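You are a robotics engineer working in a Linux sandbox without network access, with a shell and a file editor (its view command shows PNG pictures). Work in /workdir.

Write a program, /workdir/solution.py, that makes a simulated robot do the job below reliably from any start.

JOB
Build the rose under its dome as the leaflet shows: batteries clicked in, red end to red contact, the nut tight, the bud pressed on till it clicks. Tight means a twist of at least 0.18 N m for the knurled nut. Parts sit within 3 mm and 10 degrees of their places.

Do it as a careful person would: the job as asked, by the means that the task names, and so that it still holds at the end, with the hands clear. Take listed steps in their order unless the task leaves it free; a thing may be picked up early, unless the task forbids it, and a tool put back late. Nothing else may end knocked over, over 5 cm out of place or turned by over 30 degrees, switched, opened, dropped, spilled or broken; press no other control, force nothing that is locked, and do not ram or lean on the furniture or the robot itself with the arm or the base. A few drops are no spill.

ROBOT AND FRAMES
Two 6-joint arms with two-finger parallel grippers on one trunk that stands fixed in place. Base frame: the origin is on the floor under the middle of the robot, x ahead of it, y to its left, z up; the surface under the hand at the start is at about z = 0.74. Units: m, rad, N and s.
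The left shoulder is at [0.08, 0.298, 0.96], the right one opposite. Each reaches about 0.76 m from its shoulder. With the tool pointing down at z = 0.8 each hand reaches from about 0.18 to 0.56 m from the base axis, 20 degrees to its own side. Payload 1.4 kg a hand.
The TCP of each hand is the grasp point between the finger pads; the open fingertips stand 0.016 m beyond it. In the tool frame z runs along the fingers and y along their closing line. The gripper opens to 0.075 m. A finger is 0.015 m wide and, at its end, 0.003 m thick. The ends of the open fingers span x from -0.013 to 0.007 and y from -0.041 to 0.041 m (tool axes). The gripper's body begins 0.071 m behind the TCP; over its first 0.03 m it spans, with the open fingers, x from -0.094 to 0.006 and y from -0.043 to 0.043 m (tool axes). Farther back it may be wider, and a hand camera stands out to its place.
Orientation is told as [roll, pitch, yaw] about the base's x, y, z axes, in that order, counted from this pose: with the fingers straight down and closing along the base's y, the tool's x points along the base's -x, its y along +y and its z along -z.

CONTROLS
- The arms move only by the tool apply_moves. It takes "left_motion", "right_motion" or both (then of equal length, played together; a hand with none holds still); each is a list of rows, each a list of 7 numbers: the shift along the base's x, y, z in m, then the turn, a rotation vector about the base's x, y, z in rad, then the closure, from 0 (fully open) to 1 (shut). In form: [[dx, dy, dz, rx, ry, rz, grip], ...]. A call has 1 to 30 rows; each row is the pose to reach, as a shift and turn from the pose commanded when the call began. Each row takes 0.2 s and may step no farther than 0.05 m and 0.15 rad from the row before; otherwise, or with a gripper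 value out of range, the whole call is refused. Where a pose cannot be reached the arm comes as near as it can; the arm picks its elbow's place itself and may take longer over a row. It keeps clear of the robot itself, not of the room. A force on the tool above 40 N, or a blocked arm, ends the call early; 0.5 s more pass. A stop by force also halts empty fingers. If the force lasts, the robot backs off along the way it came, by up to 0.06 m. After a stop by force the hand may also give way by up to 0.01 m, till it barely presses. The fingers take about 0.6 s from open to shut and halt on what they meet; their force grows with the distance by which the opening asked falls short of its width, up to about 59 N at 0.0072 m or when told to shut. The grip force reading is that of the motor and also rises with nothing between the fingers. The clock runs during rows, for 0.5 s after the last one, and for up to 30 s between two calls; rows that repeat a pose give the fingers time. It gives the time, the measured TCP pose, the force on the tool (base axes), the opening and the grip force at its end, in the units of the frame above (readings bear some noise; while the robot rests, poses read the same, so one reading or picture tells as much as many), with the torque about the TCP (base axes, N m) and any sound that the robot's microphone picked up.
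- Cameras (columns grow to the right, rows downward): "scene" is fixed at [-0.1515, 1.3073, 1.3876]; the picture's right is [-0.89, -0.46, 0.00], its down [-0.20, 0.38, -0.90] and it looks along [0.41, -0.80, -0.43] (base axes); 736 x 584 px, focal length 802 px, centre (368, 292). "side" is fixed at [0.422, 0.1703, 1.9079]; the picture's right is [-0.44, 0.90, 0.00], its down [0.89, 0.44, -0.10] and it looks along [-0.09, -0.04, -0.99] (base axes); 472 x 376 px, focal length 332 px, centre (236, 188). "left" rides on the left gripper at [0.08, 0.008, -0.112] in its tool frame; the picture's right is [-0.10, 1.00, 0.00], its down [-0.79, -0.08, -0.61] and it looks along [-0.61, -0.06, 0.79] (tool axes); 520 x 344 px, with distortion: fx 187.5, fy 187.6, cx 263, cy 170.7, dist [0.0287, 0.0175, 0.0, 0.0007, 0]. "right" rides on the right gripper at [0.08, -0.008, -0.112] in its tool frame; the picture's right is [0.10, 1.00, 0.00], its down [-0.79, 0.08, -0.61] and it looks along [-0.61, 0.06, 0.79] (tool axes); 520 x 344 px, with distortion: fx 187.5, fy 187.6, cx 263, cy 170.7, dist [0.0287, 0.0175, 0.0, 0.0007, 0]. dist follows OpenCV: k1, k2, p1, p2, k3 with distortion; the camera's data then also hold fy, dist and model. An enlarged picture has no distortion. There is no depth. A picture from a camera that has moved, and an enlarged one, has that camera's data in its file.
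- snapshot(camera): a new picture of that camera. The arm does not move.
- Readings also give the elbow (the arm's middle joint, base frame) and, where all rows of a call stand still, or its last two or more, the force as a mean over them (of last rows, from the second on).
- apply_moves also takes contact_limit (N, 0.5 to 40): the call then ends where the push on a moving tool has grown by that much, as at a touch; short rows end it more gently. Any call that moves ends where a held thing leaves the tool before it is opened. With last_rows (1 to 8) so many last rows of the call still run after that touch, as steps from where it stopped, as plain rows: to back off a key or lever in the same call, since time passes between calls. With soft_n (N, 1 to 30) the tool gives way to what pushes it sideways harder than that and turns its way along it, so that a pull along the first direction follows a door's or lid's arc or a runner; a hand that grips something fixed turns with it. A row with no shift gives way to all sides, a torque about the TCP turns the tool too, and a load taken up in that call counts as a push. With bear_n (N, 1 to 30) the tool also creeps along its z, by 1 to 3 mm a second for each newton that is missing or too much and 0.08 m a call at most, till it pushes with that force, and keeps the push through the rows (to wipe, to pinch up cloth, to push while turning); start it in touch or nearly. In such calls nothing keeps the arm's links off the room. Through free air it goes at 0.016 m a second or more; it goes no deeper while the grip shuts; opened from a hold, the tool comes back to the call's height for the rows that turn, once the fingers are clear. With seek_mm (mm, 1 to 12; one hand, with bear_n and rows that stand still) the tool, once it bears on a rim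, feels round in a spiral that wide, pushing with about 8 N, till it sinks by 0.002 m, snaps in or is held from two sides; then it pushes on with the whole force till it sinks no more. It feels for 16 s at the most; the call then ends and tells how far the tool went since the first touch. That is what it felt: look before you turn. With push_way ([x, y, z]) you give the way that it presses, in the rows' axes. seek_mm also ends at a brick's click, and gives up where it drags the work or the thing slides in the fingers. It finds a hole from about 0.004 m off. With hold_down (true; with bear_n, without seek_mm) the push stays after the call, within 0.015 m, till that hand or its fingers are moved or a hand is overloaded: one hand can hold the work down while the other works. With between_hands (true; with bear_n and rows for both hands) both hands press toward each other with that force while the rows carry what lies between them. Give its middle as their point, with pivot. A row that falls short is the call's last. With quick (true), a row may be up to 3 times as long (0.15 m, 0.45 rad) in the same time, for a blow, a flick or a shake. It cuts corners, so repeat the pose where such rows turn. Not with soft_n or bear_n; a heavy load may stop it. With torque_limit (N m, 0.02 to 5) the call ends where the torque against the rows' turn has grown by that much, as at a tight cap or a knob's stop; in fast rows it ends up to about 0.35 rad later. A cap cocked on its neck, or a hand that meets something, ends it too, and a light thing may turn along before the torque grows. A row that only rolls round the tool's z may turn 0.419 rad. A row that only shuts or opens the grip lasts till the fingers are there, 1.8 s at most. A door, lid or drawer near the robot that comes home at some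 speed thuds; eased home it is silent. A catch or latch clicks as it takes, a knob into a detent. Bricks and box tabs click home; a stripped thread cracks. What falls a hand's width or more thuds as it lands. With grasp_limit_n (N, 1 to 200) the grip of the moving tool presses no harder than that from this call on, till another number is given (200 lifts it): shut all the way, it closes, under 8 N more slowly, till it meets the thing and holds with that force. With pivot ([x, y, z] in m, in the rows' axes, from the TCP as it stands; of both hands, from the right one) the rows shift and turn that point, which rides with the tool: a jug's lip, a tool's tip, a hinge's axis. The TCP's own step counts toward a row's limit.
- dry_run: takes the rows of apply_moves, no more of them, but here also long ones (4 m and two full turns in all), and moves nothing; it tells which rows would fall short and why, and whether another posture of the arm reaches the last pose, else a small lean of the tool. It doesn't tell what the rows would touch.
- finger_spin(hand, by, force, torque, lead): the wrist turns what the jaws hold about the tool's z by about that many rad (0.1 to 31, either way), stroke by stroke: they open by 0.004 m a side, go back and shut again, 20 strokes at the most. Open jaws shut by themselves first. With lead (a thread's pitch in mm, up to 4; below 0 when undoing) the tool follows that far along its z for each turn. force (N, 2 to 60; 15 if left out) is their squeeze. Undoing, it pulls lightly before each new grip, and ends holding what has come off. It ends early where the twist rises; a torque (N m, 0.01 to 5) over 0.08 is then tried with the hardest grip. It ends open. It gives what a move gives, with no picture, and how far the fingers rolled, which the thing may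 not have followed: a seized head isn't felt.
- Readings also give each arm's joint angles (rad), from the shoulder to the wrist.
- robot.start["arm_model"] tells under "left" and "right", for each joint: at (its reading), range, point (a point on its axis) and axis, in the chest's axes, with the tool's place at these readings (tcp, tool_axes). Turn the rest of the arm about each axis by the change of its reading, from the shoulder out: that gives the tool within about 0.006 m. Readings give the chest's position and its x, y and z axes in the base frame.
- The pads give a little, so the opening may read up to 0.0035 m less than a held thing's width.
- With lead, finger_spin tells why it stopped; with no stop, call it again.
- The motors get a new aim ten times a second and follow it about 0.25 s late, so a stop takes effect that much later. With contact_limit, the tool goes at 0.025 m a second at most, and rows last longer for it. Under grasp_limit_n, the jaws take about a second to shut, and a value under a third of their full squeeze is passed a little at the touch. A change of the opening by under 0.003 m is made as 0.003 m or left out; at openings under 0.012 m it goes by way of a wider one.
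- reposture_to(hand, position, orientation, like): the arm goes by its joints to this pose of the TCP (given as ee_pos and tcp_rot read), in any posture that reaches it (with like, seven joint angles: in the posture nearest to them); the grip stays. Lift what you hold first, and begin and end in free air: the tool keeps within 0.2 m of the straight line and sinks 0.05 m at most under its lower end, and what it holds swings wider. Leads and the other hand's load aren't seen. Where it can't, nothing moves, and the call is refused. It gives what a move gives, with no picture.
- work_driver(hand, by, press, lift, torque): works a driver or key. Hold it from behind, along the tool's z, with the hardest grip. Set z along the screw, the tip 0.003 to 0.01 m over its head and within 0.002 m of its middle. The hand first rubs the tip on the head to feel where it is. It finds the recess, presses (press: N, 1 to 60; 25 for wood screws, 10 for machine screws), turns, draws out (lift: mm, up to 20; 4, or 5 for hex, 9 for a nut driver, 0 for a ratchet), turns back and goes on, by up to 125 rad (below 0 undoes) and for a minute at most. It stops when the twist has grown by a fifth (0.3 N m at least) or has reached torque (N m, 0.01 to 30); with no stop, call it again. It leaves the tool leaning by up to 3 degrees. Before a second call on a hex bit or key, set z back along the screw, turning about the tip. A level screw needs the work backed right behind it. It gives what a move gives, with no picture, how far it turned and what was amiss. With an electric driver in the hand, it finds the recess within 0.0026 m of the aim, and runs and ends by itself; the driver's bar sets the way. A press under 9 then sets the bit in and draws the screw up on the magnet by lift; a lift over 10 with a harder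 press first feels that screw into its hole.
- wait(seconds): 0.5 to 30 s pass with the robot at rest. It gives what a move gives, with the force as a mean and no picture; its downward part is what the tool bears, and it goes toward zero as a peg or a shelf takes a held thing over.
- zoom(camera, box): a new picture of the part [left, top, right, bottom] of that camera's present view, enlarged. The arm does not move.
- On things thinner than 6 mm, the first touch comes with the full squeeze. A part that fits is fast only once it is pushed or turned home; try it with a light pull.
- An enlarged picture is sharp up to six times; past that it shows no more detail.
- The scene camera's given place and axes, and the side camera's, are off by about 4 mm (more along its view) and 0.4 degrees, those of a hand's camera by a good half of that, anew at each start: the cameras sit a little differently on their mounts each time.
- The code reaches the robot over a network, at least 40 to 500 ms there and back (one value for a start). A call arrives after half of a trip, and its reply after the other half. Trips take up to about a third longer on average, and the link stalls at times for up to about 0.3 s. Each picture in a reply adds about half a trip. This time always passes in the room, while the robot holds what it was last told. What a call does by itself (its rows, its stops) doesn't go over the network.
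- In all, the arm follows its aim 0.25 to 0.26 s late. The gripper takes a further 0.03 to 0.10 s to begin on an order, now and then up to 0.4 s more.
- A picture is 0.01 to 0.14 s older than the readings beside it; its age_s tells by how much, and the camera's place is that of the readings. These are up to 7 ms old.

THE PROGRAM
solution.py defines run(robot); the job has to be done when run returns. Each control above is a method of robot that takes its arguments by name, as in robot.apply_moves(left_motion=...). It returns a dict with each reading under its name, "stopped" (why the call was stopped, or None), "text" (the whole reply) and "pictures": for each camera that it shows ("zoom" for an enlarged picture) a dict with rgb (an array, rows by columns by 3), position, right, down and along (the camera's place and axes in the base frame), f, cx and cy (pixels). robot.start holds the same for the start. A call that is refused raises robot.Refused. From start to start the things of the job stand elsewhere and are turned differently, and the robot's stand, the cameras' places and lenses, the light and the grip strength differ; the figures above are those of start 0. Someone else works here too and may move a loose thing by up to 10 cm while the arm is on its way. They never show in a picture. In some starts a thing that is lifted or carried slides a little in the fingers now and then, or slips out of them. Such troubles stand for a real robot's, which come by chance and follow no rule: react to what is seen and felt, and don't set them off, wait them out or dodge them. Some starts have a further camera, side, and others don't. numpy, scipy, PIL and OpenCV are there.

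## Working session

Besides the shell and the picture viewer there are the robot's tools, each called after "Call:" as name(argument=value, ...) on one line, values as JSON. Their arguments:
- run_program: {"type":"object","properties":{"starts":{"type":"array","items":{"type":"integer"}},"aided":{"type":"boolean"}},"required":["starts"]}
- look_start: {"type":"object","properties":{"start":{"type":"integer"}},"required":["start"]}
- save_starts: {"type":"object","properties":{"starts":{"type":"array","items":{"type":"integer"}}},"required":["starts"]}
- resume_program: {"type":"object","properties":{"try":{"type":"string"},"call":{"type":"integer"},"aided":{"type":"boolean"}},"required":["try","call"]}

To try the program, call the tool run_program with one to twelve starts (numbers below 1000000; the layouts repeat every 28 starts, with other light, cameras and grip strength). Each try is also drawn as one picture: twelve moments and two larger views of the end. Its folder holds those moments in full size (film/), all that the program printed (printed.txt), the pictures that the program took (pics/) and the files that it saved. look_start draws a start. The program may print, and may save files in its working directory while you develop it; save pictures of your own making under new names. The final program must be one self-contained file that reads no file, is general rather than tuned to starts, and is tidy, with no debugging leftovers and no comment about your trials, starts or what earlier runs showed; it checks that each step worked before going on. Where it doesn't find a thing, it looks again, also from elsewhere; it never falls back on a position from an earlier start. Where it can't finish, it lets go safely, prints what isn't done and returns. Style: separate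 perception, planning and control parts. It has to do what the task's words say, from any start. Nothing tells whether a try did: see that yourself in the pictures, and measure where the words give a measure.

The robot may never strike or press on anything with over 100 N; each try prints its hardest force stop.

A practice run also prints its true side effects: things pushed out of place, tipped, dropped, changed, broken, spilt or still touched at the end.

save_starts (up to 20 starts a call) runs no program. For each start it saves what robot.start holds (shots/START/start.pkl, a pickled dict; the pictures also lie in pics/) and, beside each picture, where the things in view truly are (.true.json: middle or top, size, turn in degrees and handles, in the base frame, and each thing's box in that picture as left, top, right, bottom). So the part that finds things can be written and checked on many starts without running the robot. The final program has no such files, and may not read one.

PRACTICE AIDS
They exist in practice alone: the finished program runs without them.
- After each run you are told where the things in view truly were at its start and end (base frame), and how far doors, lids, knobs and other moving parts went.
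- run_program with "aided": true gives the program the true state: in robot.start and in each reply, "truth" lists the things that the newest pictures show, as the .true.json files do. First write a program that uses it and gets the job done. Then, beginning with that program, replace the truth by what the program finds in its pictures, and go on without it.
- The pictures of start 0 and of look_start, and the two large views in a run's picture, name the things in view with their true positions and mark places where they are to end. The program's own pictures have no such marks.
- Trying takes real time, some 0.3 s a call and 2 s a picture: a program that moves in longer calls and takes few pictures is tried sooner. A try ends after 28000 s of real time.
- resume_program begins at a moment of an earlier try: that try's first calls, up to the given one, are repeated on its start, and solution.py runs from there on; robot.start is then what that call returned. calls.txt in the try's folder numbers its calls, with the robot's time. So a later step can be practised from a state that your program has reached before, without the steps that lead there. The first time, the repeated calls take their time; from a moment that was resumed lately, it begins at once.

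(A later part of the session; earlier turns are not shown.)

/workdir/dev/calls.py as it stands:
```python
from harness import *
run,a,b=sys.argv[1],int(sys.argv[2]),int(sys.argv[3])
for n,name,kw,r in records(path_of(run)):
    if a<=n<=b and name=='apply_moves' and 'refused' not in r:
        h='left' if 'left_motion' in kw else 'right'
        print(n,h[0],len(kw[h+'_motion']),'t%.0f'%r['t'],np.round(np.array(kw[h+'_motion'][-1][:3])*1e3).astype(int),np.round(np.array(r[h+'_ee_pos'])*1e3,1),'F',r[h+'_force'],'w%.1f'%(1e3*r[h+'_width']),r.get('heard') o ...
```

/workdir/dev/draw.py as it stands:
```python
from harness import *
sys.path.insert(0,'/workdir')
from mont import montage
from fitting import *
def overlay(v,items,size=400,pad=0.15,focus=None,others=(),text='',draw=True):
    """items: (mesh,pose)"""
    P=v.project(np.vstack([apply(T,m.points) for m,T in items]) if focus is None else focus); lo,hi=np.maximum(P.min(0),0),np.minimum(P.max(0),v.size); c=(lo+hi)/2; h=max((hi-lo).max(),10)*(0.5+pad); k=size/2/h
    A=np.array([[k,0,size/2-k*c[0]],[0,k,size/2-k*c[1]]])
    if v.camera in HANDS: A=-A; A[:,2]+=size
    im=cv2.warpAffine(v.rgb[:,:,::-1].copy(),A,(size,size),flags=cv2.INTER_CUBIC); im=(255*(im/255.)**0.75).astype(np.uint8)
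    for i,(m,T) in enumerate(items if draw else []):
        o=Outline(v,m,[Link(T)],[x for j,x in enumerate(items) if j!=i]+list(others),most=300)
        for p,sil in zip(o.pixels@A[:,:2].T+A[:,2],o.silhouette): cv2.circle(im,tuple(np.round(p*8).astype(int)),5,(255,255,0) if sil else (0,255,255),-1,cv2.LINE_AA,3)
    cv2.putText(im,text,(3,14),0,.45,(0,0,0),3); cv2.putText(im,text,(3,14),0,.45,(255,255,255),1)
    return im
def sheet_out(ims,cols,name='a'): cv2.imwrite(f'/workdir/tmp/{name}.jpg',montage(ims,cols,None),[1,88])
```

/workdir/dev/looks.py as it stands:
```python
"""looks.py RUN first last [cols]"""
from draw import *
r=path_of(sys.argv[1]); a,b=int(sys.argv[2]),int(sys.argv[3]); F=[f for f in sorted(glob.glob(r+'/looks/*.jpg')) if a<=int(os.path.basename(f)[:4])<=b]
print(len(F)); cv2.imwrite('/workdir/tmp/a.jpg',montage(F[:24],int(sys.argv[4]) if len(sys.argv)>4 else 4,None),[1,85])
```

Call:
run_program(starts=[41,44,63,64,59,61])

```text
start 41: the program ran to its end; ended at 1248 s after 747 calls; force stops 0; side effects: none; picture: runs/034_start41/film.png
truly, at the start (base frame, m): dome base middle [0.476, -0.084, 0.767], turned -90.0 degrees; battery cover middle [0.347, -0.423, 0.747], turned 16.0 degrees; rose stem middle [0.488, 0.035, 0.799], turned -90.0 degrees; rose leaf middle [0.338, 0.344, 0.745], turned 71.0 degrees; rose leaf middle [0.341, -0.118, 0.745], turned -32.0 degrees; rose leaf middle [0.269, 0.025, 0.745], turned -96.0 degrees; rose calyx middle [0.28, 0.179, 0.75], turned 37.0 degrees; outer petal middle [0.619, 0.083, 0.744], turned -1.0 degrees; outer petal middle [0.763, 0.192, 0.744], turned 131.0 degrees; outer petal middle [0.598, 0.225, 0.744], turned 71.0 degrees; outer petal middle [0.52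, 0.314, 0.744], turned 88.0 degrees; large petal ring middle [0.633, 0.166, 0.76], turned -116.0 degrees; small petal ring middle [0.444, 0.147, 0.757], turned 16.0 degrees; clear dome middle [0.558, -0.465, 0.831], turned 141.0 degrees; battery middle [0.591, -0.312, 0.747], turned -85.0 degrees; battery middle [0.477, -0.217, 0.747], turned -2.0 degrees
truly, at the end (base frame, m): dome base middle [0.477, -0.084, 0.767], turned -90.0 degrees; battery cover middle [0.476, -0.084, 0.777], turned 137.0 degrees; rose stem middle [0.478, -0.084, 0.826], turned -180.0 degrees; rose leaf middle [0.478, -0.106, 0.833], turned -90.0 degrees; rose leaf middle [0.477, -0.062, 0.819], turned 90.0 degrees; rose leaf middle [0.456, -0.084, 0.805], turned 180.0 degrees; rose calyx middle [0.478, -0.084, 0.845], turned 0.0 degrees; outer petal middle [0.506, -0.083, 0.869], turned 0.0 degrees; outer petal middle [0.45, -0.083, 0.869], turned -180.0 degrees; outer petal middle [0.478, -0.056, 0.869], turned 90.0 degrees; outer petal middle [0.478, -0.112, 0.869], turned -90.0 degrees; large petal ring middle [0.478, -0.084, 0.875], turned -148.0 degrees; small petal ring middle [0.478, -0.084, 0.882], turned 76.0 degrees; clear dome middle [0.477, -0.083, 0.861], turned 163.0 degrees; battery middle [0.448, -0.085, 0.762], turned -90.0 degrees; battery middle [0.506, -0.084, 0.761], turned -89.0 degrees
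right petal: something is in the way of the left hand
right petal: something is in the way of the left hand
small ring: something is in the way of the right hand
The rose stands under its dome.

start 44: the program ran to its end; ended at 1107 s after 805 calls; force stops 0; side effects: none; picture: runs/034_start44/film.png
truly, at the start (base frame, m): dome base middle [0.495, -0.213, 0.767], turned -93.0 degrees; battery cover middle [0.441, -0.57, 0.747], turned -16.0 degrees; rose stem middle [0.488, -0.065, 0.799], turned -90.0 degrees; rose leaf middle [0.293, 0.212, 0.745], turned 102.0 degrees; rose leaf middle [0.418, 0.224, 0.745], turned 125.0 degrees; rose leaf middle [0.285, 0.034, 0.75], turned 25.0 degrees; rose calyx middle [0.649, 0.135, 0.75], turned -177.0 degrees; outer petal middle [0.595, 0.01, 0.744], turned 74.0 degrees; outer petal middle [0.59, 0.229, 0.744], turned -5.0 degrees; outer petal middle [0.589, -0.142, 0.744], turned 56.0 degrees; outer petal middle [0.391, -0.25, 0.744], turned 124.0 degrees; large petal ring middle [0.51, 0.09, 0.776], turned 109.0 degrees; small petal ring middle [0.518, 0.229, 0.757], turned -165.0 degrees; clear dome middle [0.666, -0.523, 0.831], turned 173.0 degrees; battery middle [0.495, -0.426, 0.747], turned 106.0 degrees; battery middle [0.274, -0.157, 0.747], turned 94.0 degrees
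truly, at the end (base frame, m): dome base middle [0.495, -0.214, 0.767], turned -93.0 degrees; battery cover middle [0.495, -0.214, 0.777], turned -107.0 degrees; rose stem middle [0.496, -0.214, 0.826], turned -93.0 degrees; rose leaf middle [0.495, -0.236, 0.833], turned -94.0 degrees; rose leaf middle [0.474, -0.212, 0.805], turned 176.0 degrees; rose leaf middle [0.497, -0.192, 0.819], turned 86.0 degrees; rose calyx middle [0.496, -0.214, 0.845], turned 86.0 degrees; outer petal middle [0.468, -0.212, 0.869], turned 176.0 degrees; outer petal middle [0.498, -0.186, 0.869], turned 86.0 degrees; outer petal middle [0.494, -0.242, 0.869], turned -94.0 degrees; outer petal middle [0.524, -0.216, 0.869], turned -4.0 degrees; large petal ring middle [0.496, -0.214, 0.875], turned 169.0 degrees; small petal ring middle [0.496, -0.214, 0.882], turned 27.0 degrees; clear dome middle [0.495, -0.215, 0.861], turned -107.0 degrees; battery middle [0.524, -0.215, 0.761], turned -94.0 degrees; battery middle [0.466, -0.212, 0.761], turned -94.0 degrees
back petal: the left arm cannot reach there
front petal: the fingers missed the petal
front petal: the fingers missed the petal
The rose stands under its dome.

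start 63: the program ran to its end; ended at 1274 s after 873 calls; force stops 0; side effects: none; picture: runs/034_start63/film.png
truly, at the start (base frame, m): dome base middle [0.526, 0.089, 0.767], turned 67.0 degrees; battery cover middle [0.387, -0.226, 0.747], turned 40.0 degrees; rose stem middle [0.488, 0.235, 0.799], turned -90.0 degrees; rose leaf middle [0.379, 0.537, 0.745], turned -156.0 degrees; rose leaf middle [0.295, 0.033, 0.745], turned -65.0 degrees; rose leaf middle [0.424, 0.284, 0.75], turned 110.0 degrees; rose calyx middle [0.314, 0.534, 0.75], turned 82.0 degrees; outer petal middle [0.753, 0.432, 0.744], turned 118.0 degrees; outer petal middle [0.57, 0.38, 0.77], turned 0.0 degrees; outer petal middle [0.668, 0.333, 0.744], turned 153.0 degrees; outer petal middle [0.625, 0.301, 0.744], turned -102.0 degrees; large petal ring middle [0.442, 0.445, 0.76], turned 18.0 degrees; small petal ring middle [0.376, 0.166, 0.757], turned 146.0 degrees; clear dome middle [0.629, -0.239, 0.831], turned -10.0 degrees; battery middle [0.384, 0.078, 0.747], turned 64.0 degrees; battery middle [0.556, -0.121, 0.747], turned -89.0 degrees
truly, at the end (base frame, m): dome base middle [0.525, 0.088, 0.767], turned 66.0 degrees; battery cover middle [0.525, 0.088, 0.777], turned -16.0 degrees; rose stem middle [0.526, 0.088, 0.826], turned -114.0 degrees; rose leaf middle [0.534, 0.108, 0.833], turned 66.0 degrees; rose leaf middle [0.545, 0.079, 0.805], turned -24.0 degrees; rose leaf middle [0.517, 0.068, 0.819], turned -114.0 degrees; rose calyx middle [0.526, 0.088, 0.845], turned 66.0 degrees; outer petal middle [0.5, 0.1, 0.869], turned 156.0 degrees; outer petal middle [0.537, 0.114, 0.869], turned 66.0 degrees; outer petal middle [0.514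, 0.063, 0.869], turned -114.0 degrees; outer petal middle [0.551, 0.076, 0.869], turned -24.0 degrees; large petal ring middle [0.526, 0.088, 0.875], turned -18.0 degrees; small petal ring middle [0.526, 0.089, 0.882], turned 114.0 degrees; clear dome middle [0.523, 0.087, 0.861], turned -43.0 degrees; battery middle [0.552, 0.076, 0.761], turned 68.0 degrees; battery middle [0.499, 0.1, 0.761], turned 66.0 degrees
front battery: it does not click
front petal: the fingers missed the petal
front petal: the fingers missed the petal
The rose stands under its dome.

start 64: the program ran to its end; ended at 1033 s after 781 calls; force stops 0; side effects: none; picture: runs/034_start64/film.png
truly, at the start (base frame, m): dome base middle [0.475, -0.146, 0.767], turned -87.0 degrees; battery cover middle [0.392, -0.504, 0.747], turned -97.0 degrees; rose stem middle [0.488, -0.017, 0.799], turned -93.0 degrees; rose leaf middle [0.543, 0.296, 0.745], turned 110.0 degrees; rose leaf middle [0.263, 0.037, 0.749], turned -139.0 degrees; rose leaf middle [0.303, -0.143, 0.745], turned 171.0 degrees; rose calyx middle [0.409, 0.051, 0.761], turned -95.0 degrees; outer petal middle [0.447, 0.158, 0.744], turned -93.0 degrees; outer petal middle [0.373, 0.274, 0.744], turned 100.0 degrees; outer petal middle [0.579, -0.229, 0.744], turned 66.0 degrees; outer petal middle [0.603, 0.015, 0.744], turned -87.0 degrees; large petal ring middle [0.668, 0.203, 0.76], turned 8.0 degrees; small petal ring middle [0.661, 0.112, 0.757], turned -118.0 degrees; clear dome middle [0.586, -0.419, 0.831], turned 178.0 degrees; battery middle [0.548, -0.29, 0.747], turned -65.0 degrees; battery middle [0.311, -0.217, 0.747], turned 44.0 degrees
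truly, at the end (base frame, m): dome base middle [0.474, -0.146, 0.767], turned -87.0 degrees; battery cover middle [0.475, -0.146, 0.777], turned 9.0 degrees; rose stem middle [0.475, -0.146, 0.826], turned -87.0 degrees; rose leaf middle [0.474, -0.125, 0.819], turned 93.0 degrees; rose leaf middle [0.476, -0.168, 0.833], turned -87.0 degrees; rose leaf middle [0.453, -0.147, 0.805], turned -177.0 degrees; rose calyx middle [0.475, -0.146, 0.845], turned 3.0 degrees; outer petal middle [0.474, -0.118, 0.869], turned 93.0 degrees; outer petal middle [0.503, -0.144, 0.869], turned 3.0 degrees; outer petal middle [0.475, -0.174, 0.869], turned -87.0 degrees; outer petal middle [0.447, -0.147, 0.869], turned -177.0 degrees; large petal ring middle [0.475, -0.146, 0.875], turned -41.0 degrees; small petal ring middle [0.475, -0.147, 0.882], turned -122.0 degrees; clear dome middle [0.474, -0.147, 0.861], turned -171.0 degrees; battery middle [0.445, -0.147, 0.761], turned -88.0 degrees; battery middle [0.503, -0.145, 0.761], turned -88.0 degrees
large ring: the left arm cannot reach there
small ring: the small ring is not where it was
The rose stands under its dome.

start 59: the program ran to its end; ended at 644 s after 420 calls; force stops 0; side effects: rs nut is still touched; picture: runs/034_start59/film.png
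truly, at the start (base frame, m): dome base middle [0.598, -0.074, 0.767], turned 26.0 degrees; battery cover middle [0.438, -0.398, 0.747], turned 121.0 degrees; rose stem middle [0.538, 0.085, 0.799], turned -90.0 degrees; rose leaf middle [0.374, 0.003, 0.745], turned -7.0 degrees; rose leaf middle [0.344, 0.051, 0.745], turned -27.0 degrees; rose leaf middle [0.439, 0.207, 0.757], turned -83.0 degrees; rose calyx middle [0.449, 0.088, 0.761], turned -126.0 degrees; outer petal middle [0.625, 0.436, 0.744], turned -61.0 degrees; outer petal middle [0.491, 0.421, 0.744], turned -147.0 degrees; outer petal middle [0.661, 0.225, 0.744], turned -70.0 degrees; outer petal middle [0.717, 0.041, 0.744], turned 139.0 degrees; large petal ring middle [0.719, 0.283, 0.76], turned 57.0 degrees; small petal ring middle [0.386, 0.377, 0.757], turned -147.0 degrees; clear dome middle [0.602, -0.335, 0.831], turned 95.0 degrees; battery middle [0.327, -0.069, 0.747], turned 91.0 degrees; battery middle [0.323, -0.344, 0.747], turned -75.0 degrees
truly, at the end (base frame, m): dome base middle [0.24, -0.376, 1.095], turned -40.0 degrees; battery cover middle [0.241, -0.376, 1.105], turned -31.0 degrees; rose stem middle [0.538, 0.085, 0.799], turned -90.0 degrees; rose leaf middle [0.374, 0.003, 0.745], turned -7.0 degrees; rose leaf middle [0.344, 0.051, 0.745], turned -27.0 degrees; rose leaf middle [0.439, 0.207, 0.757], turned -83.0 degrees; rose calyx middle [0.449, 0.088, 0.761], turned -126.0 degrees; outer petal middle [0.625, 0.436, 0.744], turned -61.0 degrees; outer petal middle [0.491, 0.421, 0.744], turned -147.0 degrees; outer petal middle [0.661, 0.225, 0.744], turned -70.0 degrees; outer petal middle [0.717, 0.041, 0.744], turned 139.0 degrees; large petal ring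 middle [0.719, 0.283, 0.76], turned 57.0 degrees; small petal ring middle [0.386, 0.377, 0.757], turned -147.0 degrees; clear dome middle [0.602, -0.335, 0.831], turned 95.0 degrees; battery middle [0.221, -0.398, 1.09], turned -40.0 degrees; battery middle [0.258, -0.354, 1.088], turned -40.0 degrees
nut: stopped in row 3 (right hand): the arm was blocked (hand on something outside); the commanded pose is now the measured one
nut: the nut is not seen on its post
nut: the base is not where it was
nut: stopped in row 3 (right hand): the arm was blocked (hand on something outside); the commanded pose is now the measured one
nut: the nut is not seen on its post
nut: the base is not where it was
nut: stopped in row 3 (right hand): the arm was blocked; the commanded pose is now the measured one
Not done: nut, stem, front leaf, left leaf, right leaf, calyx, right petal, back petal, left petal, front petal, large ring, small ring, bud, dome

start 61: the program ran to its end; ended at 1300 s after 1163 calls; force stops 0; side effects: none; picture: runs/034_start61/film.png
truly, at the start (base frame, m): dome base middle [0.361, -0.223, 0.767], turned -74.0 degrees; battery cover middle [0.367, -0.521, 0.747], turned -89.0 degrees; rose stem middle [0.515, -0.063, 0.799], turned -94.0 degrees; rose leaf middle [0.369, 0.006, 0.757], turned 103.0 degrees; rose leaf middle [0.614, 0.23, 0.745], turned 95.0 degrees; rose leaf middle [0.339, -0.082, 0.75], turned 115.0 degrees; rose calyx middle [0.551, 0.238, 0.75], turned -117.0 degrees; outer petal middle [0.33, 0.35, 0.744], turned -82.0 degrees; outer petal middle [0.684, 0.059, 0.744], turned 76.0 degrees; outer petal middle [0.562, -0.279, 0.744], turned -144.0 degrees; outer petal middle [0.402, 0.285, 0.744],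 turned -82.0 degrees; large petal ring middle [0.514, 0.016, 0.776], turned -4.0 degrees; small petal ring middle [0.499, -0.151, 0.757], turned -6.0 degrees; clear dome middle [0.529, -0.481, 0.831], turned 33.0 degrees; battery middle [0.597, -0.243, 0.747], turned 92.0 degrees; battery middle [0.598, -0.319, 0.747], turned 162.0 degrees
truly, at the end (base frame, m): dome base middle [0.37, -0.238, 0.767], turned -114.0 degrees; battery cover middle [0.37, -0.237, 0.777], turned 143.0 degrees; rose stem middle [0.404, -0.001, 0.757], turned -41.0 degrees; rose leaf middle [0.369, 0.006, 0.757], turned 110.0 degrees; rose leaf middle [0.614, 0.23, 0.745], turned 95.0 degrees; rose leaf middle [0.339, -0.082, 0.75], turned 115.0 degrees; rose calyx middle [0.551, 0.238, 0.75], turned -117.0 degrees; outer petal middle [0.33, 0.35, 0.744], turned -82.0 degrees; outer petal middle [0.684, 0.059, 0.744], turned 76.0 degrees; outer petal middle [0.562, -0.279, 0.744], turned -144.0 degrees; outer petal middle [0.402, 0.285, 0.744], turned -82.0 degrees; large petal ring middle [0.514, 0.016, 0.776], turned -4.0 degrees; small petal ring middle [0.499, -0.151, 0.757], turned -6.0 degrees; clear dome middle [0.529, -0.481, 0.831], turned 33.0 degrees; battery middle [0.343, -0.226, 0.761], turned -115.0 degrees; battery middle [0.396, -0.25, 0.761], turned -114.0 degrees
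nut: the nut does not get tight
stem: the stem does not go in
stem: the stem does not go in
stem: the stem does not go in
stem: the stem does not go in
stem: the stem does not go in
stem: the stem does not go in
stem: the stem does not go in
Not done: stem, front leaf, left leaf, right leaf, calyx, right petal, back petal, left petal, front petal, large ring, small ring, bud, dome
```

```bash
cd /workdir; sed -n '/===== cover/,$p' runs/034_start59/notes.txt | cut -c1-130 | head -60; cd dev; python3 calls.py 034_start59 225 262
```

```text
[209] ===== cover t=244
[210] PLAN nut right 0.7 29.9 w 31.0 None
[213] before pick nut 0.84 d[1.3 -1.0 0.2 1deg] ri/sc
[214] at grasp [-0.6 -0.5 -0.5] elbow 1.83
[215] shut 29.6 50.0
[218] hold nut 0.85 d[0.0 -0.5 0.6 1deg] ri/sc
[218] seat 0.1 30.5 0.0
[222] aim nut 0.78 d[0.1 0.0 -0.2 0deg] base 0.72 d[-1.4 0.8 0.0 0deg] all 0.83 ri/sc
[222] hover [-1.8 -1.8 14.4]
[227] lowered [0. 0. 0.] [-1.4 -0.3 9.3] [-0.3 -0.4 5. ] 9.4
[231] raw [-0.1 0.3 4.7]
[231] CHECK nut 0.81 d[-0.1 0.3 -0.3 0deg] base 0.73 d[-0.5 0.0 -0.0 0deg] [-0.1 0.3 0. ] 0 ri/sc
[231] stroke right 135.0 61.0
[234] nut nut 0.64 d[0.1 -0.1 -0.2 2deg] base 0.63 d[0.9 -0.7 0.0 0deg] [ 0. 0. 49.1] ri/si
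[238] idle 0.17 0.10 0.08
[241] swung 135 twist -0.04
[245] nut nut 0.64 d[-0.0 -0.1 -0.7 1deg] base 0.67 d[-0.0 -0.3 0.0 0deg] [-0. -0.1 48.5] ri/si
[248] swung 135 twist 0.02
[252] nut nut 0.63 d[-0.0 -0.1 -0.6 0deg] base 0.65 d[0.1 -0.2 0.1 0deg] [-0.1 -0.2 47.9] ri/si
[255] swung 135 twist 0.07
[259] nut nut 0.66 d[-0.1 -0.1 -0.7 0deg] base 0.67 d[-0.1 -0.1 0.0 0deg] [-0.1 -0.3 47.2] ri/si
[262] swung 135 twist 0.02
[266] nut nut 0.67 d[-0.0 -0.0 -0.6 0deg] base 0.66 d[-0.3 -0.2 0.0 0deg] [-0.2 -0.4 46.6] ri/si
[269] swung 135 twist -0.00
[273] nut nut 0.62 d[0.0 -0.0 -0.4 0deg] base 0.66 d[-0.1 -0.1 0.0 0deg] [-0.1 -0.3 46.2] ri/si
[276] swung 135 twist 0.02
[280] nut nut 0.63 d[-0.0 0.0 -0.6 0deg] base 0.65 d[-0.0 0.0 0.0 0deg] [-0.1 -0.3 45.6] ri/si
[283] swung 98 twist 0.12
[287] nut nut 0.60 d[-0.0 0.0 -0.4 0deg] base 0.64 d[0.1 0.0 0.0 0deg] [-0.2 -0.3 45.2] ri/si
[292] TROUBLE stopped in row 3 (right hand): the arm was blocked (hand on something outside); the commanded pose is now the measur
[293] regain left [-0.0 0.1 0.0 0deg] True
[294] regain right [0.4 -0.3 0.5 0deg] True
[297] raw [-0.1 -0.2 0.6]
[297] CHECK nut 0.70 d[-0.0 -0.0 -0.0 0deg] base 0.68 d[-0.1 1.1 -0.0 0deg] [-0.1 -0.2 0. ] 2 ri/si
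[297] stroke right 135.0 61.0
[301] slid? [0. 0. 0.] 0.21 0.21 [-1.1 -2.2 0.3]
[301] slid? [12. 0. 0.] 0.21 0.17 [9.1 1.7 0.2]
[301] slid? [-12. -0. -0.] 0.21 0.23 [-10.6 -4.2 0.3]
[301] slid? [ 0. 12. 0.] 0.21 0.26 [-6.3 21.7 0.1]
[301] slid? [ -0. -12. -0.] 0.21 0.18 [ -2.6 -12.7 0.3]
[301] nut nut 0.27 d[0.4 -0.1 -1.3 2deg] base 0.18 d[-0.1 -0.9 0.1 1deg] [-0. -0.3 43.9] ri/si
[301] TROUBLE the nut is not seen on its post
[304] slid? [0. 0. 0.] 0.25 0.30 [-2.6 0.5 0.3]
[304] slid? [12. 0. 0.] 0.25 0.21 [10.8 0.1 0.3]
[304] slid? [-12. -0. -0.] 0.25 0.28 [-13.9 0.4 0.3]
[304] slid? [ 0. 12. 0.] 0.25 0.24 [-3.5 15.1 0.2]
[304] slid? [ -0. -12. -0.] 0.25 0.26 [ 0.2 -12.9 0.2]
[304] raw [-0. -1.6 0.3]
[304] CHECK nut 0.32 d[0.1 -1.4 -0.3 1deg] base 0.26 d[-0.7 0.6 0.2 0deg] [-0. -1.6 0. ] 2 ri/si
[317] slid? [0. 0. 0.] 0.11 0.17 [-0.7 5.4 -0.8]
[317] slid? [12. 0. 0.] 0.11 0.12 [11.1 3.8 -0.4]
[317] slid? [-12. -0. -0.] 0.11 0.18 [-10.1 7.8 -0.9]
[317] slid? [ 0. 12. 0.] 0.11 0.17 [-4.6 19.2 -0.6]
[317] slid? [ -0. -12. -0.] 0.11 0.12 [ 1. -9.5 -0.5]
[317] raw [-0.7 -1.4 0.1]
[317] CHECK nut 0.12 d[-0.6 -1.2 -0.5 5deg] base 0.10 d[-0.2 0.1 -0.1 2deg] [-0.7 -1.4 0. ] 5 le/le/ri/ri/sc/si
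[317] TROUBLE the base is not where it was
[334] refit base 0.13
[334] refit cradle 0.68
[334] refit stem 0.88
225 r 4 t266 [-4 -1 -7] [588.2 -73.8 820.6] F [1.7, 0.4, -1.8] w29.6  
226 r 4 t268 [  1  -1 -14] [589.6 -74.9 816.6] F [-9.3, -3.1, 0.6] w29.6  
227 r 5 t270 [ -5  -1 -12] [589.9 -74.4 811.5] F [5.0, 2.9, 4.6] w29.6  
228 r 1 t271 [0 0 0] [590.  -74.6 811.7] F [0.6, 1.1, 0.7] w37.6  
229 r 5 t273 [-12  -2  46] [575.7 -76.6 840. ] F [5.0, 1.8, -0.1] w37.6  
232 r 21 t279 [ 20 -37 -32] [ 596.7 -112.   819.3] F [-8.5, 0.8, 0.1] w42.6  
235 r 5 t282 [ -2  28 -22] [596.  -86.3 803.8] F [0.0, 0.1, 0.4] w42.6  
236 r 5 t284 [ 2  1 20] [593.  -85.9 805.8] F [9.1, 0.9, -2.0] w42.6  
237 r 5 t286 [-3  1  0] [590.5 -84.6 806.1] F [4.4, -0.9, -2.5] w42.6  
238 r 5 t287 [-2  2  0] [588.  -84.  804.5] F [5.0, 0.3, -0.9] w42.6  
239 r 9 t290 [  6  -7 -14] [596.7 -87.8 803.1] F [-1.8, 0.6, -0.2] w42.6  
240 r 1 t291 [0 0 0] [596.2 -87.7 803.1] F [-6.6, 0.3, 1.2] w29.4  
241 r 23 t297 [-18  22 -28] [589.9 -65.1 799.3] F [-4.0, -4.5, 4.3] w29.3  
242 r 1 t298 [0 0 0] [587.3 -64.7 788.9] F [4.9, 3.7, 1.7] w43.3  
243 r 23 t303 [ 18 -22  28] [596.8 -87.7 803. ] F [-5.9, 0.1, 1.1] w43.3  
246 r 4 t306 [ 4  0 15] [597.  -88.1 805. ] F [4.2, 1.1, -0.8] w43.3  
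247 r 1 t307 [0 0 0] [596.7 -88.  805.1] F [7.0, 1.2, -0.6] w29.3  
248 r 23 t312 [-22  21 -42] [590.1 -66.2 800.1] F [-5.4, -4.5, 4.9] w29.3  
249 r 1 t314 [0 0 0] [585.3 -66.1 789.2] F [-1.2, -0.9, 2.4] w43.3  
250 r 23 t319 [ 17 -22  27] [595.7 -87.9 803.2] F [-6.8, 0.7, -0.4] w43.3  
253 r 4 t322 [0 0 0] [595.5 -88.3 802.1] F [-10.2, 0.8, 2.5] w43.3  
254 r 1 t323 [0 0 0] [596.3 -88.2 802.3] F [-0.3, 0.0, 1.3] w29.3  
255 r 23 t329 [-17  22 -28] [590.1 -66.4 798.3] F [-6.7, -6.6, 5.0] w29.3  
256 r 1 t330 [0 0 0] [586.4 -68.2 789.1] F [-5.3, -4.4, 2.5] w43.3  
257 r 23 t335 [ 17 -22  28] [596.5 -88.5 803.2] F [-0.1, 0.6, 1.2] w43.3  
260 r 4 t338 [0 1 0] [596.7 -88.4 802.9] F [0.8, -0.5, 0.7] w43.3  
261 r 1 t339 [0 0 0] [596.1 -88.3 802.7] F [4.7, 0.0, 0.8] w29.3  
262 r 23 t344 [-17  21 -27] [589.4 -65.8 798.6] F [-3.8, -4.5, 4.6] w29.3  
```

```bash
cd /workdir; sed -n '/===== cover/,$p' runs/034_start61/notes.txt | grep -v turned | cut -c1-130 | head -80; grep turned runs/034_start61/notes.txt | head -70 | awk '{printf "%s %s %s | ", $1,$3,$5}'
```

```text
[185] ===== cover t=198
[186] PLAN nut right 0.2 2.2 w 31.0 None
[189] before pick nut 0.83 d[-1.0 -1.5 2.7 1deg] ri/sc
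[190] at grasp [-0.5 0.6 -0.6] elbow 2.39
[191] shut 29.5 57.9
[194] hold nut 0.82 d[0.1 -0.5 0.2 1deg] ri/sc
[194] seat 0.0 2.0 0.0
[198] aim nut 0.80 d[-0.3 0.0 0.5 1deg] base 0.72 d[0.7 0.1 0.1 0deg] all 0.72 ri/sc
[198] hover [ 3.8 -3.4 12.4]
[201] aim nut 0.82 d[-0.0 0.0 0.0 0deg] base 0.73 d[-0.2 0.1 0.1 1deg] all 0.74 ri/sc
[201] hover [-0.1 -0.3 15.5]
[203] lowered [0. 0. 0.] [-0.3 0.8 12.9] [-0.5 0.4 4.4] 9.4
[207] raw [0.2 0. 4.8]
[207] CHECK nut 0.82 d[0.2 0.0 0.4 0deg] base 0.75 d[-0.3 -0.3 0.1 0deg] [0.2 0. 0. ] 0 ri/sc
[207] stroke right 260.0 31.0
[210] nut nut 0.65 d[-0.3 0.0 -0.2 0deg] base 0.67 d[0.2 0.5 0.2 0deg] [-0.2 0.1 49.2] ri/sc
[214] idle 0.06 0.04 0.05
[218] swung 260 twist 0.00
[223] slid? [0. 0. 0.] 0.22 0.60 [ 4.7 -8.9 0.2]
[223] nut nut 0.62 d[0.0 0.1 -0.9 0deg] base 0.60 d[0.1 0.1 0.1 1deg] [-0.1 0.2 48.2] ri/sc
[228] swung 260 twist 0.01
[233] nut nut 0.64 d[-0.1 0.1 -1.1 0deg] base 0.56 d[1.6 -5.6 0.1 0deg] [-0.2 0.2 47.1] ri/sc
[237] swung 260 twist -0.03
[242] nut nut 0.66 d[0.0 -0.0 -1.1 0deg] base 0.57 d[-0.4 -3.0 0.1 1deg] [-0.2 0.2 46. ] ri/sc
[245] swung 132 twist 0.04
[249] nut nut 0.60 d[-0.0 0.0 -0.6 0deg] base 0.62 d[2.2 0.2 0.1 1deg] [-0.2 0.2 45.5] ri/sc
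[265] nut nut 0.62 d[0.0 0.0 -0.2 0deg] base 0.60 d[0.2 0.1 0.1 0deg] [-0.1 0.2 45.3] ri/sc
[279] nut nut 0.63 d[0.0 0.0 -0.1 0deg] base 0.61 d[0.0 0.2 0.1 1deg] [-0.1 0.2 45.2] ri/sc
[294] nut nut 0.59 d[0.0 -0.1 -0.1 0deg] base 0.62 d[0.1 -0.1 0.1 0deg] [-0.1 0.1 45. ] ri/sc
[305] nut nut 0.60 d[-0.1 0.0 -0.1 0deg] base 0.63 d[-0.0 0.2 0.1 0deg] [-0.2 0.2 45. ] ri/sc
[319] nut nut 0.61 d[0.0 -0.1 -0.1 0deg] base 0.62 d[0.2 0.1 0.1 0deg] [-0.2 0.1 44.9] ri/sc
[333] nut nut 0.61 d[0.0 0.0 -0.1 0deg] base 0.62 d[-0.1 -0.2 0.1 0deg] [-0.1 0.2 44.8] ri/sc
[348] nut nut 0.59 d[-0.1 0.0 -0.2 0deg] base 0.64 d[0.4 0.5 0.1 0deg] [-0.2 0.2 44.6] ri/sc
[363] nut nut 0.61 d[0.1 0.0 -0.0 0deg] base 0.62 d[0.1 0.3 0.0 0deg] [-0.1 0.2 44.6] ri/sc
[373] TROUBLE the nut does not get tight
[374] regain right [0.0 -0.3 -0.5 0deg] True
[377] raw [0. 0.1 0.1]
[377] CHECK nut 0.77 d[0.2 -0.1 0.2 0deg] base 0.69 d[-0.3 0.1 0.0 1deg] [0. 0.1 0. ] 0 ri/sc
[377] stroke right 260.0 31.0
[380] nut nut 0.65 d[-0.2 0.0 -0.2 0deg] base 0.65 d[-0.1 -0.4 0.0 0deg] [-0.2 0.1 44.5] ri/sc
[384] idle 0.03 0.07 0.00
[396] nut nut 0.61 d[-0.0 0.1 -0.0 0deg] base 0.61 d[0.1 0.3 0.0 0deg] [-0.3 0.2 44.5] ri/sc
[408] nut nut 0.61 d[-0.0 0.0 -0.0 0deg] base 0.63 d[-0.4 0.9 0.0 0deg] [-0.3 0.2 44.5] ri/sc
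[417] ===== nut t=515
[418] PLAN stem right 0.2 13.0 w 6.0 None
[420] regain right [0.1 0.9 0.2 0deg] True
[422] before pick stem 0.92 d[0.1 -2.2 0.1 1deg] ri/sc
[423] at grasp [-0.3 -0.4 0.6] elbow 0.92
[424] shut 5.0 57.7
[427] hold stem 0.91 d[0.6 -0.4 -1.4 1deg] ri/sc
[427] seat 0.0 12.8 0.0
[432] aim stem 0.92 d[0.5 0.1 -1.4 0deg] base 0.71 d[-0.6 1.6 0.1 0deg] all 0.81 ri/sc/si
[432] hover [ 3.7 -0.8 32.5]
[436] aim stem 0.92 d[-0.2 0.0 0.3 0deg] base 0.69 d[-0.1 0.2 0.1 0deg] all 0.80 ri/sc/si
[436] hover [ 0.9 0. 31.3]
[438] lowered [0. 0. 0.] [-0.8 -0. 26.9] [-1. 1.8 24.4] 24.0
[440] pushed [-1.3 1. 24.7] False
[444] aim stem 0.91 d[0.1 0.0 0.1 0deg] base 0.71 d[-0.1 -0.3 0.0 0deg] all 0.81 ri/sc/si
[446] lowered [0.3 0. 0. ] [ 0.2 0.3 27.9] [ 1.2 2.3 24.9] 24.0
[448] pushed [ 2.5 1.1 24.8] False
[452] aim stem 0.91 d[-0.2 0.0 0.1 0deg] base 0.67 d[0.0 0.2 0.0 0deg] all 0.79 ri/sc/si
[457] lowered [ 0.3 -0.7 0. ] [ 0.6 -2.6 25.1] [ 0.6 -1.4 24.4] 24.0
[459] pushed [ 1.7 -2.7 24.3] False
[463] aim stem 0.91 d[0.0 0.0 -0.1 0deg] base 0.68 d[0.1 -0.0 0.0 0deg] all 0.80 ri/sc/si
[465] lowered [0. 0.7 0. ] [-0.2 0.9 26.7] [ 0.1 2.8 24.8] 24.0
[467] pushed [ 1.2 1.5 25. ] False
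[471] aim stem 0.92 d[0.2 -0.0 -0.2 0deg] base 0.70 d[-0.1 -0.1 0.0 0deg] all 0.80 ri/sc/si
[475] lowered [ 1. -0.3 0. ] [ 1.6 -0.9 26.5] [ 1.2 0.8 25. ] 24.0
[477] pushed [ 0.5 -0.9 24.5] False
[481] aim stem 0.91 d[-0.2 0.0 0.2 0deg] base 0.71 d[0.1 -0.2 0.0 0deg] all 0.80 ri/sc/si
[483] lowered [-1. -0.7 0. ] [-0.3 -0.7 28.1] [-0.8 -1. 25.1] 24.0
[485] pushed [-1.5 -2.5 24.8] False
[489] aim stem 0.91 d[0.0 0.0 -0.0 0deg] base 0.68 d[-0.0 0.3 0.0 0deg] all 0.79 ri/sc/si
[493] lowered [1. 1. 0.] [ 1.5 1. 27.2] [ 1. 3.6 25.1] 24.0
[495] pushed [ 1.1 2. 24.6] False
[499] aim stem 0.92 d[0.1 -0.0 -0.0 0deg] base 0.69 d[-0.1 0.2 -0.0 0deg] all 0.80 ri/sc/si
[502] lowered [-1.3 0.7 0. ] [-0.9 1. 27.5] [-1.1 2.3 25. ] 24.0
[504] pushed [-0.7 1.2 24.7] False
[508] aim stem 0.91 d[-0.0 0.0 -0.1 0deg] base 0.68 d[0.0 -0.0 0.0 0deg] all 0.79 ri/sc/si
[513] lowered [-1.3 -0.7 0. ] [-1.6 -0.5 26.9] [-1.8 2.6 24.8] 24.0
[254] 5 0.03 | [255] 10 -0.01 | [256] 15 0.05 | [257] 20 -0.02 | [258] 25 -0.03 | [259] 30 -0.06 | [260] 35 -0.08 | [269] 5 0.03 | [270] 10 -0.05 | [271] 15 -0.05 | [272] 20 -0.07 | [273] 25 -0.08 | [274] 30 0.02 | [283] 5 -0.03 | [284] 10 0.01 | [285] 15 -0.04 | [286] 20 0.01 | [287] 25 -0.05 | [288] 30 0.03 | [289] 35 -0.01 | [300] 5 0.04 | [309] 5 0.01 | [310] 10 0.02 | [311] 15 0.01 | [312] 20 -0.05 | [313] 25 -0.08 | [314] 30 0.00 | [323] 5 0.02 | [324] 10 0.02 | [325] 15 -0.00 | [326] 20 0.01 | [327] 25 0.02 | [328] 30 -0.00 | [338] 5 0.04 | [339] 10 -0.05 | [340] 15 -0.02 | [341] 20 -0.02 | [342] 25 -0.05 | [343] 30 -0.01 | [352] 5 0.00 | [353] 10 -0.00 | [354] 15 0.10 | [355] 20 0.18 | [356] 25 0.22 | [357] 30 0.20 | [358] 35 0.16 | [367] 5 0.20 | [368] 10 0.37 | [369] 15 0.16 | [370] 20 0.17 | [388] 5 0.17 | [389] 10 0.18 | [390] 15 0.17 | [391] 20 0.19 | [400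] 5 0.38 | [401] 10 0.23 | [402] 15 0.28 | [403] 20 0.32 | [413] 5 0.41 | 
```

```bash
cd /workdir; grep -E 'turned|idle' runs/034_start61/notes.txt | cut -c1-80 | sed -n '1,9p;40,75p'; cd dev; python3 calls.py 034_start61 250 262; python3 calls.py 034_start61 349 360;  python3 calls.py 034_start59 288 301; python3 looks.py 034_start61 363 436 4
```

```text
[214] idle 0.06 0.04 0.05
[254] turned 5 twist 0.03 [-2. 3.7 -3. ] 29.7
[255] turned 10 twist -0.01 [-1.8 2.1 -3.1] 29.7
[256] turned 15 twist 0.05 [-1.5 3. -3.1] 29.7
[257] turned 20 twist -0.02 [-1.3 2.3 -3.4] 29.7
[258] turned 25 twist -0.03 [-0.9 3.6 -3.9] 29.7
[259] turned 30 twist -0.06 [-0.9 4. -4.2] 29.7
[260] turned 35 twist -0.08 [-0.8 4.1 -5. ] 29.7
[269] turned 5 twist 0.03 [-1.8 3.4 -3. ] 29.4
[343] turned 30 twist -0.01 [-0.6 4.8 -4.8] 29.4
[352] turned 5 twist 0.00 [-2. 2.5 -3.3] 29.4
[353] turned 10 twist -0.00 [-2.1 2.2 -3.2] 29.4
[354] turned 15 twist 0.10 [-1.8 2.2 -3.6] 29.4
[355] turned 20 twist 0.18 [-1.4 2.3 -4.1] 29.4
[356] turned 25 twist 0.22 [-0.9 1.7 -5. ] 29.4
[357] turned 30 twist 0.20 [-0.7 1.6 -5.4] 29.5
[358] turned 35 twist 0.16 [-1.1 1.8 -5.8] 29.5
[367] turned 5 twist 0.20 [-1.6 3.3 -3.3] 29.7
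[368] turned 10 twist 0.37 [-2.3 2.5 -3.9] 29.5
[369] turned 15 twist 0.16 [-2. 2.8 -4.2] 29.4
[370] turned 20 twist 0.17 [-2. 4.1 -4.3] 29.3
[384] idle 0.03 0.07 0.00
[388] turned 5 twist 0.17 [-1.4 3.4 -3.1] 29.8
[389] turned 10 twist 0.18 [-1.4 3.2 -3.2] 29.8
[390] turned 15 twist 0.17 [-1.6 3.8 -3.5] 29.7
[391] turned 20 twist 0.19 [-1.8 5.3 -3.7] 29.5
[400] turned 5 twist 0.38 [-1.5 3.1 -3.2] 29.5
[401] turned 10 twist 0.23 [-1.6 3.9 -3.4] 29.5
[402] turned 15 twist 0.28 [-1.1 2.9 -3.5] 29.5
[403] turned 20 twist 0.32 [-1. 4.5 -3.9] 29.5
[413] turned 5 twist 0.41 [-0.7 2. -3.5] 29.4
250 r 4 t319 [ 5  2 -2] [ 365.3 -227.3  812.5] F [-1.6, -1.5, 1.1] w42.8  
251 r 4 t320 [-4  1  0] [ 364.2 -225.9  812.4] F [0.2, 0.7, 1.2] w42.8  
252 r 1 t321 [0 0 0] [ 363.7 -226.6  812.3] F [1.8, 0.6, 0.9] w29.7  
253 r 4 t323 [-59  -5 -52] [ 360.8 -223.9  807. ] F [-0.4, -0.6, 16.8] w29.7  
254 r 3 t324 [12  2  5] [ 361.6 -224.5  806.1] F [-2.1, -1.7, 18.6] w29.7  
255 r 3 t325 [5 4 0] [ 362.3 -224.7  805.3] F [-2.3, -1.0, 17.6] w29.7  
256 r 3 t326 [5 4 0] [ 363.  -224.3  804.4] F [-2.2, -2.5, 17.6] w29.7  
257 r 3 t328 [5 2 0] [ 364.  -225.   803.4] F [-2.6, 0.4, 17.2] w29.7  
258 r 3 t329 [ 3  4 -2] [ 364.9 -224.7  802.5] F [-2.0, -1.9, 17.1] w29.7  
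259 r 3 t330 [ 3  3 -2] [ 365.3 -225.7  801.6] F [-2.4, 0.0, 16.1] w29.7  
260 r 3 t331 [ 5  3 -1] [ 365.8 -225.8  800.5] F [-2.0, 2.3, 17.6] w29.7  
261 r 3 t333 [ 24 -18  41] [ 366.2 -227.9  804.7] F [-1.2, 1.1, 2.1] w29.7  
262 r 1 t334 [0 0 0] [ 366.9 -226.8  803.1] F [-1.5, -1.1, 1.5] w42.8  
349 r 4 t435 [ 2  5 -1] [ 364.5 -224.9  812.1] F [-0.1, -1.1, 0.6] w43.3  
350 r 1 t436 [0 0 0] [ 364.  -225.4  812.1] F [0.8, -1.6, -0.1] w29.3  
351 r 4 t438 [-59  -4 -52] [ 361.6 -223.9  806.8] F [0.1, 0.4, 18.0] w29.3  
352 r 3 t439 [8 0 4] [ 361.8 -222.7  805.8] F [-0.7, -1.7, 15.5] w29.4  
353 r 3 t440 [6 4 0] [ 362.5 -222.4  805.2] F [-0.2, -2.2, 17.0] w29.4  
354 r 3 t442 [5 4 0] [ 363.5 -222.4  804.2] F [-2.0, -1.4, 17.1] w29.4  
355 r 3 t443 [5 3 0] [ 364.5 -222.9  802.7] F [-1.6, -2.7, 15.3] w29.4  
356 r 3 t444 [ 4  2 -2] [ 365.7 -224.7  801.5] F [-1.9, -0.9, 15.1] w29.4  
357 r 3 t445 [ 3  5 -2] [ 366.1 -224.6  800.5] F [-0.6, -1.9, 15.0] w29.5  
358 r 3 t446 [ 5  3 -1] [ 366.6 -225.   799.4] F [-0.6, -2.7, 15.9] w29.5  
359 r 3 t448 [ 23 -19  40] [ 366.4 -227.   803.2] F [-0.4, -0.5, 2.2] w29.5  
360 r 1 t448 [0 0 0] [ 366.1 -224.9  800.3] F [0.0, -1.5, 1.7] w42.4  
288 r 4 t398 [1 0 0] [595.1 -88.7 793.2] F [1.9, -0.3, -0.7] w43.4  
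289 r 4 t399 [ 4  2 17] [595.3 -87.9 800.3] F [-0.7, 0.3, -2.3] w43.4  
290 r 1 t401 [0 0 0] [595.5 -87.8 800.3] F [-3.3, 0.7, -0.1] w29.6  
291 r 4 t403 [ -57  -40 -121] [594.2 -91.5 792.9] F [0.3, 1.5, 16.8] w29.6  
292 r 3 t405 [-14   0  -4] [593.1 -86.4 799. ] F [-0.9, 0.0, 0.7] w29.6  stopped in row 3 (right hand): the arm was blocked (hand on 
298 r 4 t410 [ 4  0 64] [579.6 -94.8 807.9] F [-1.3, 0.6, -8.9] w29.6  
299 r 10 t413 [ -1 -28 -52] [ 597.5 -112.7  816.5] F [-11.1, 1.7, 0.5] w42.5  
20
```

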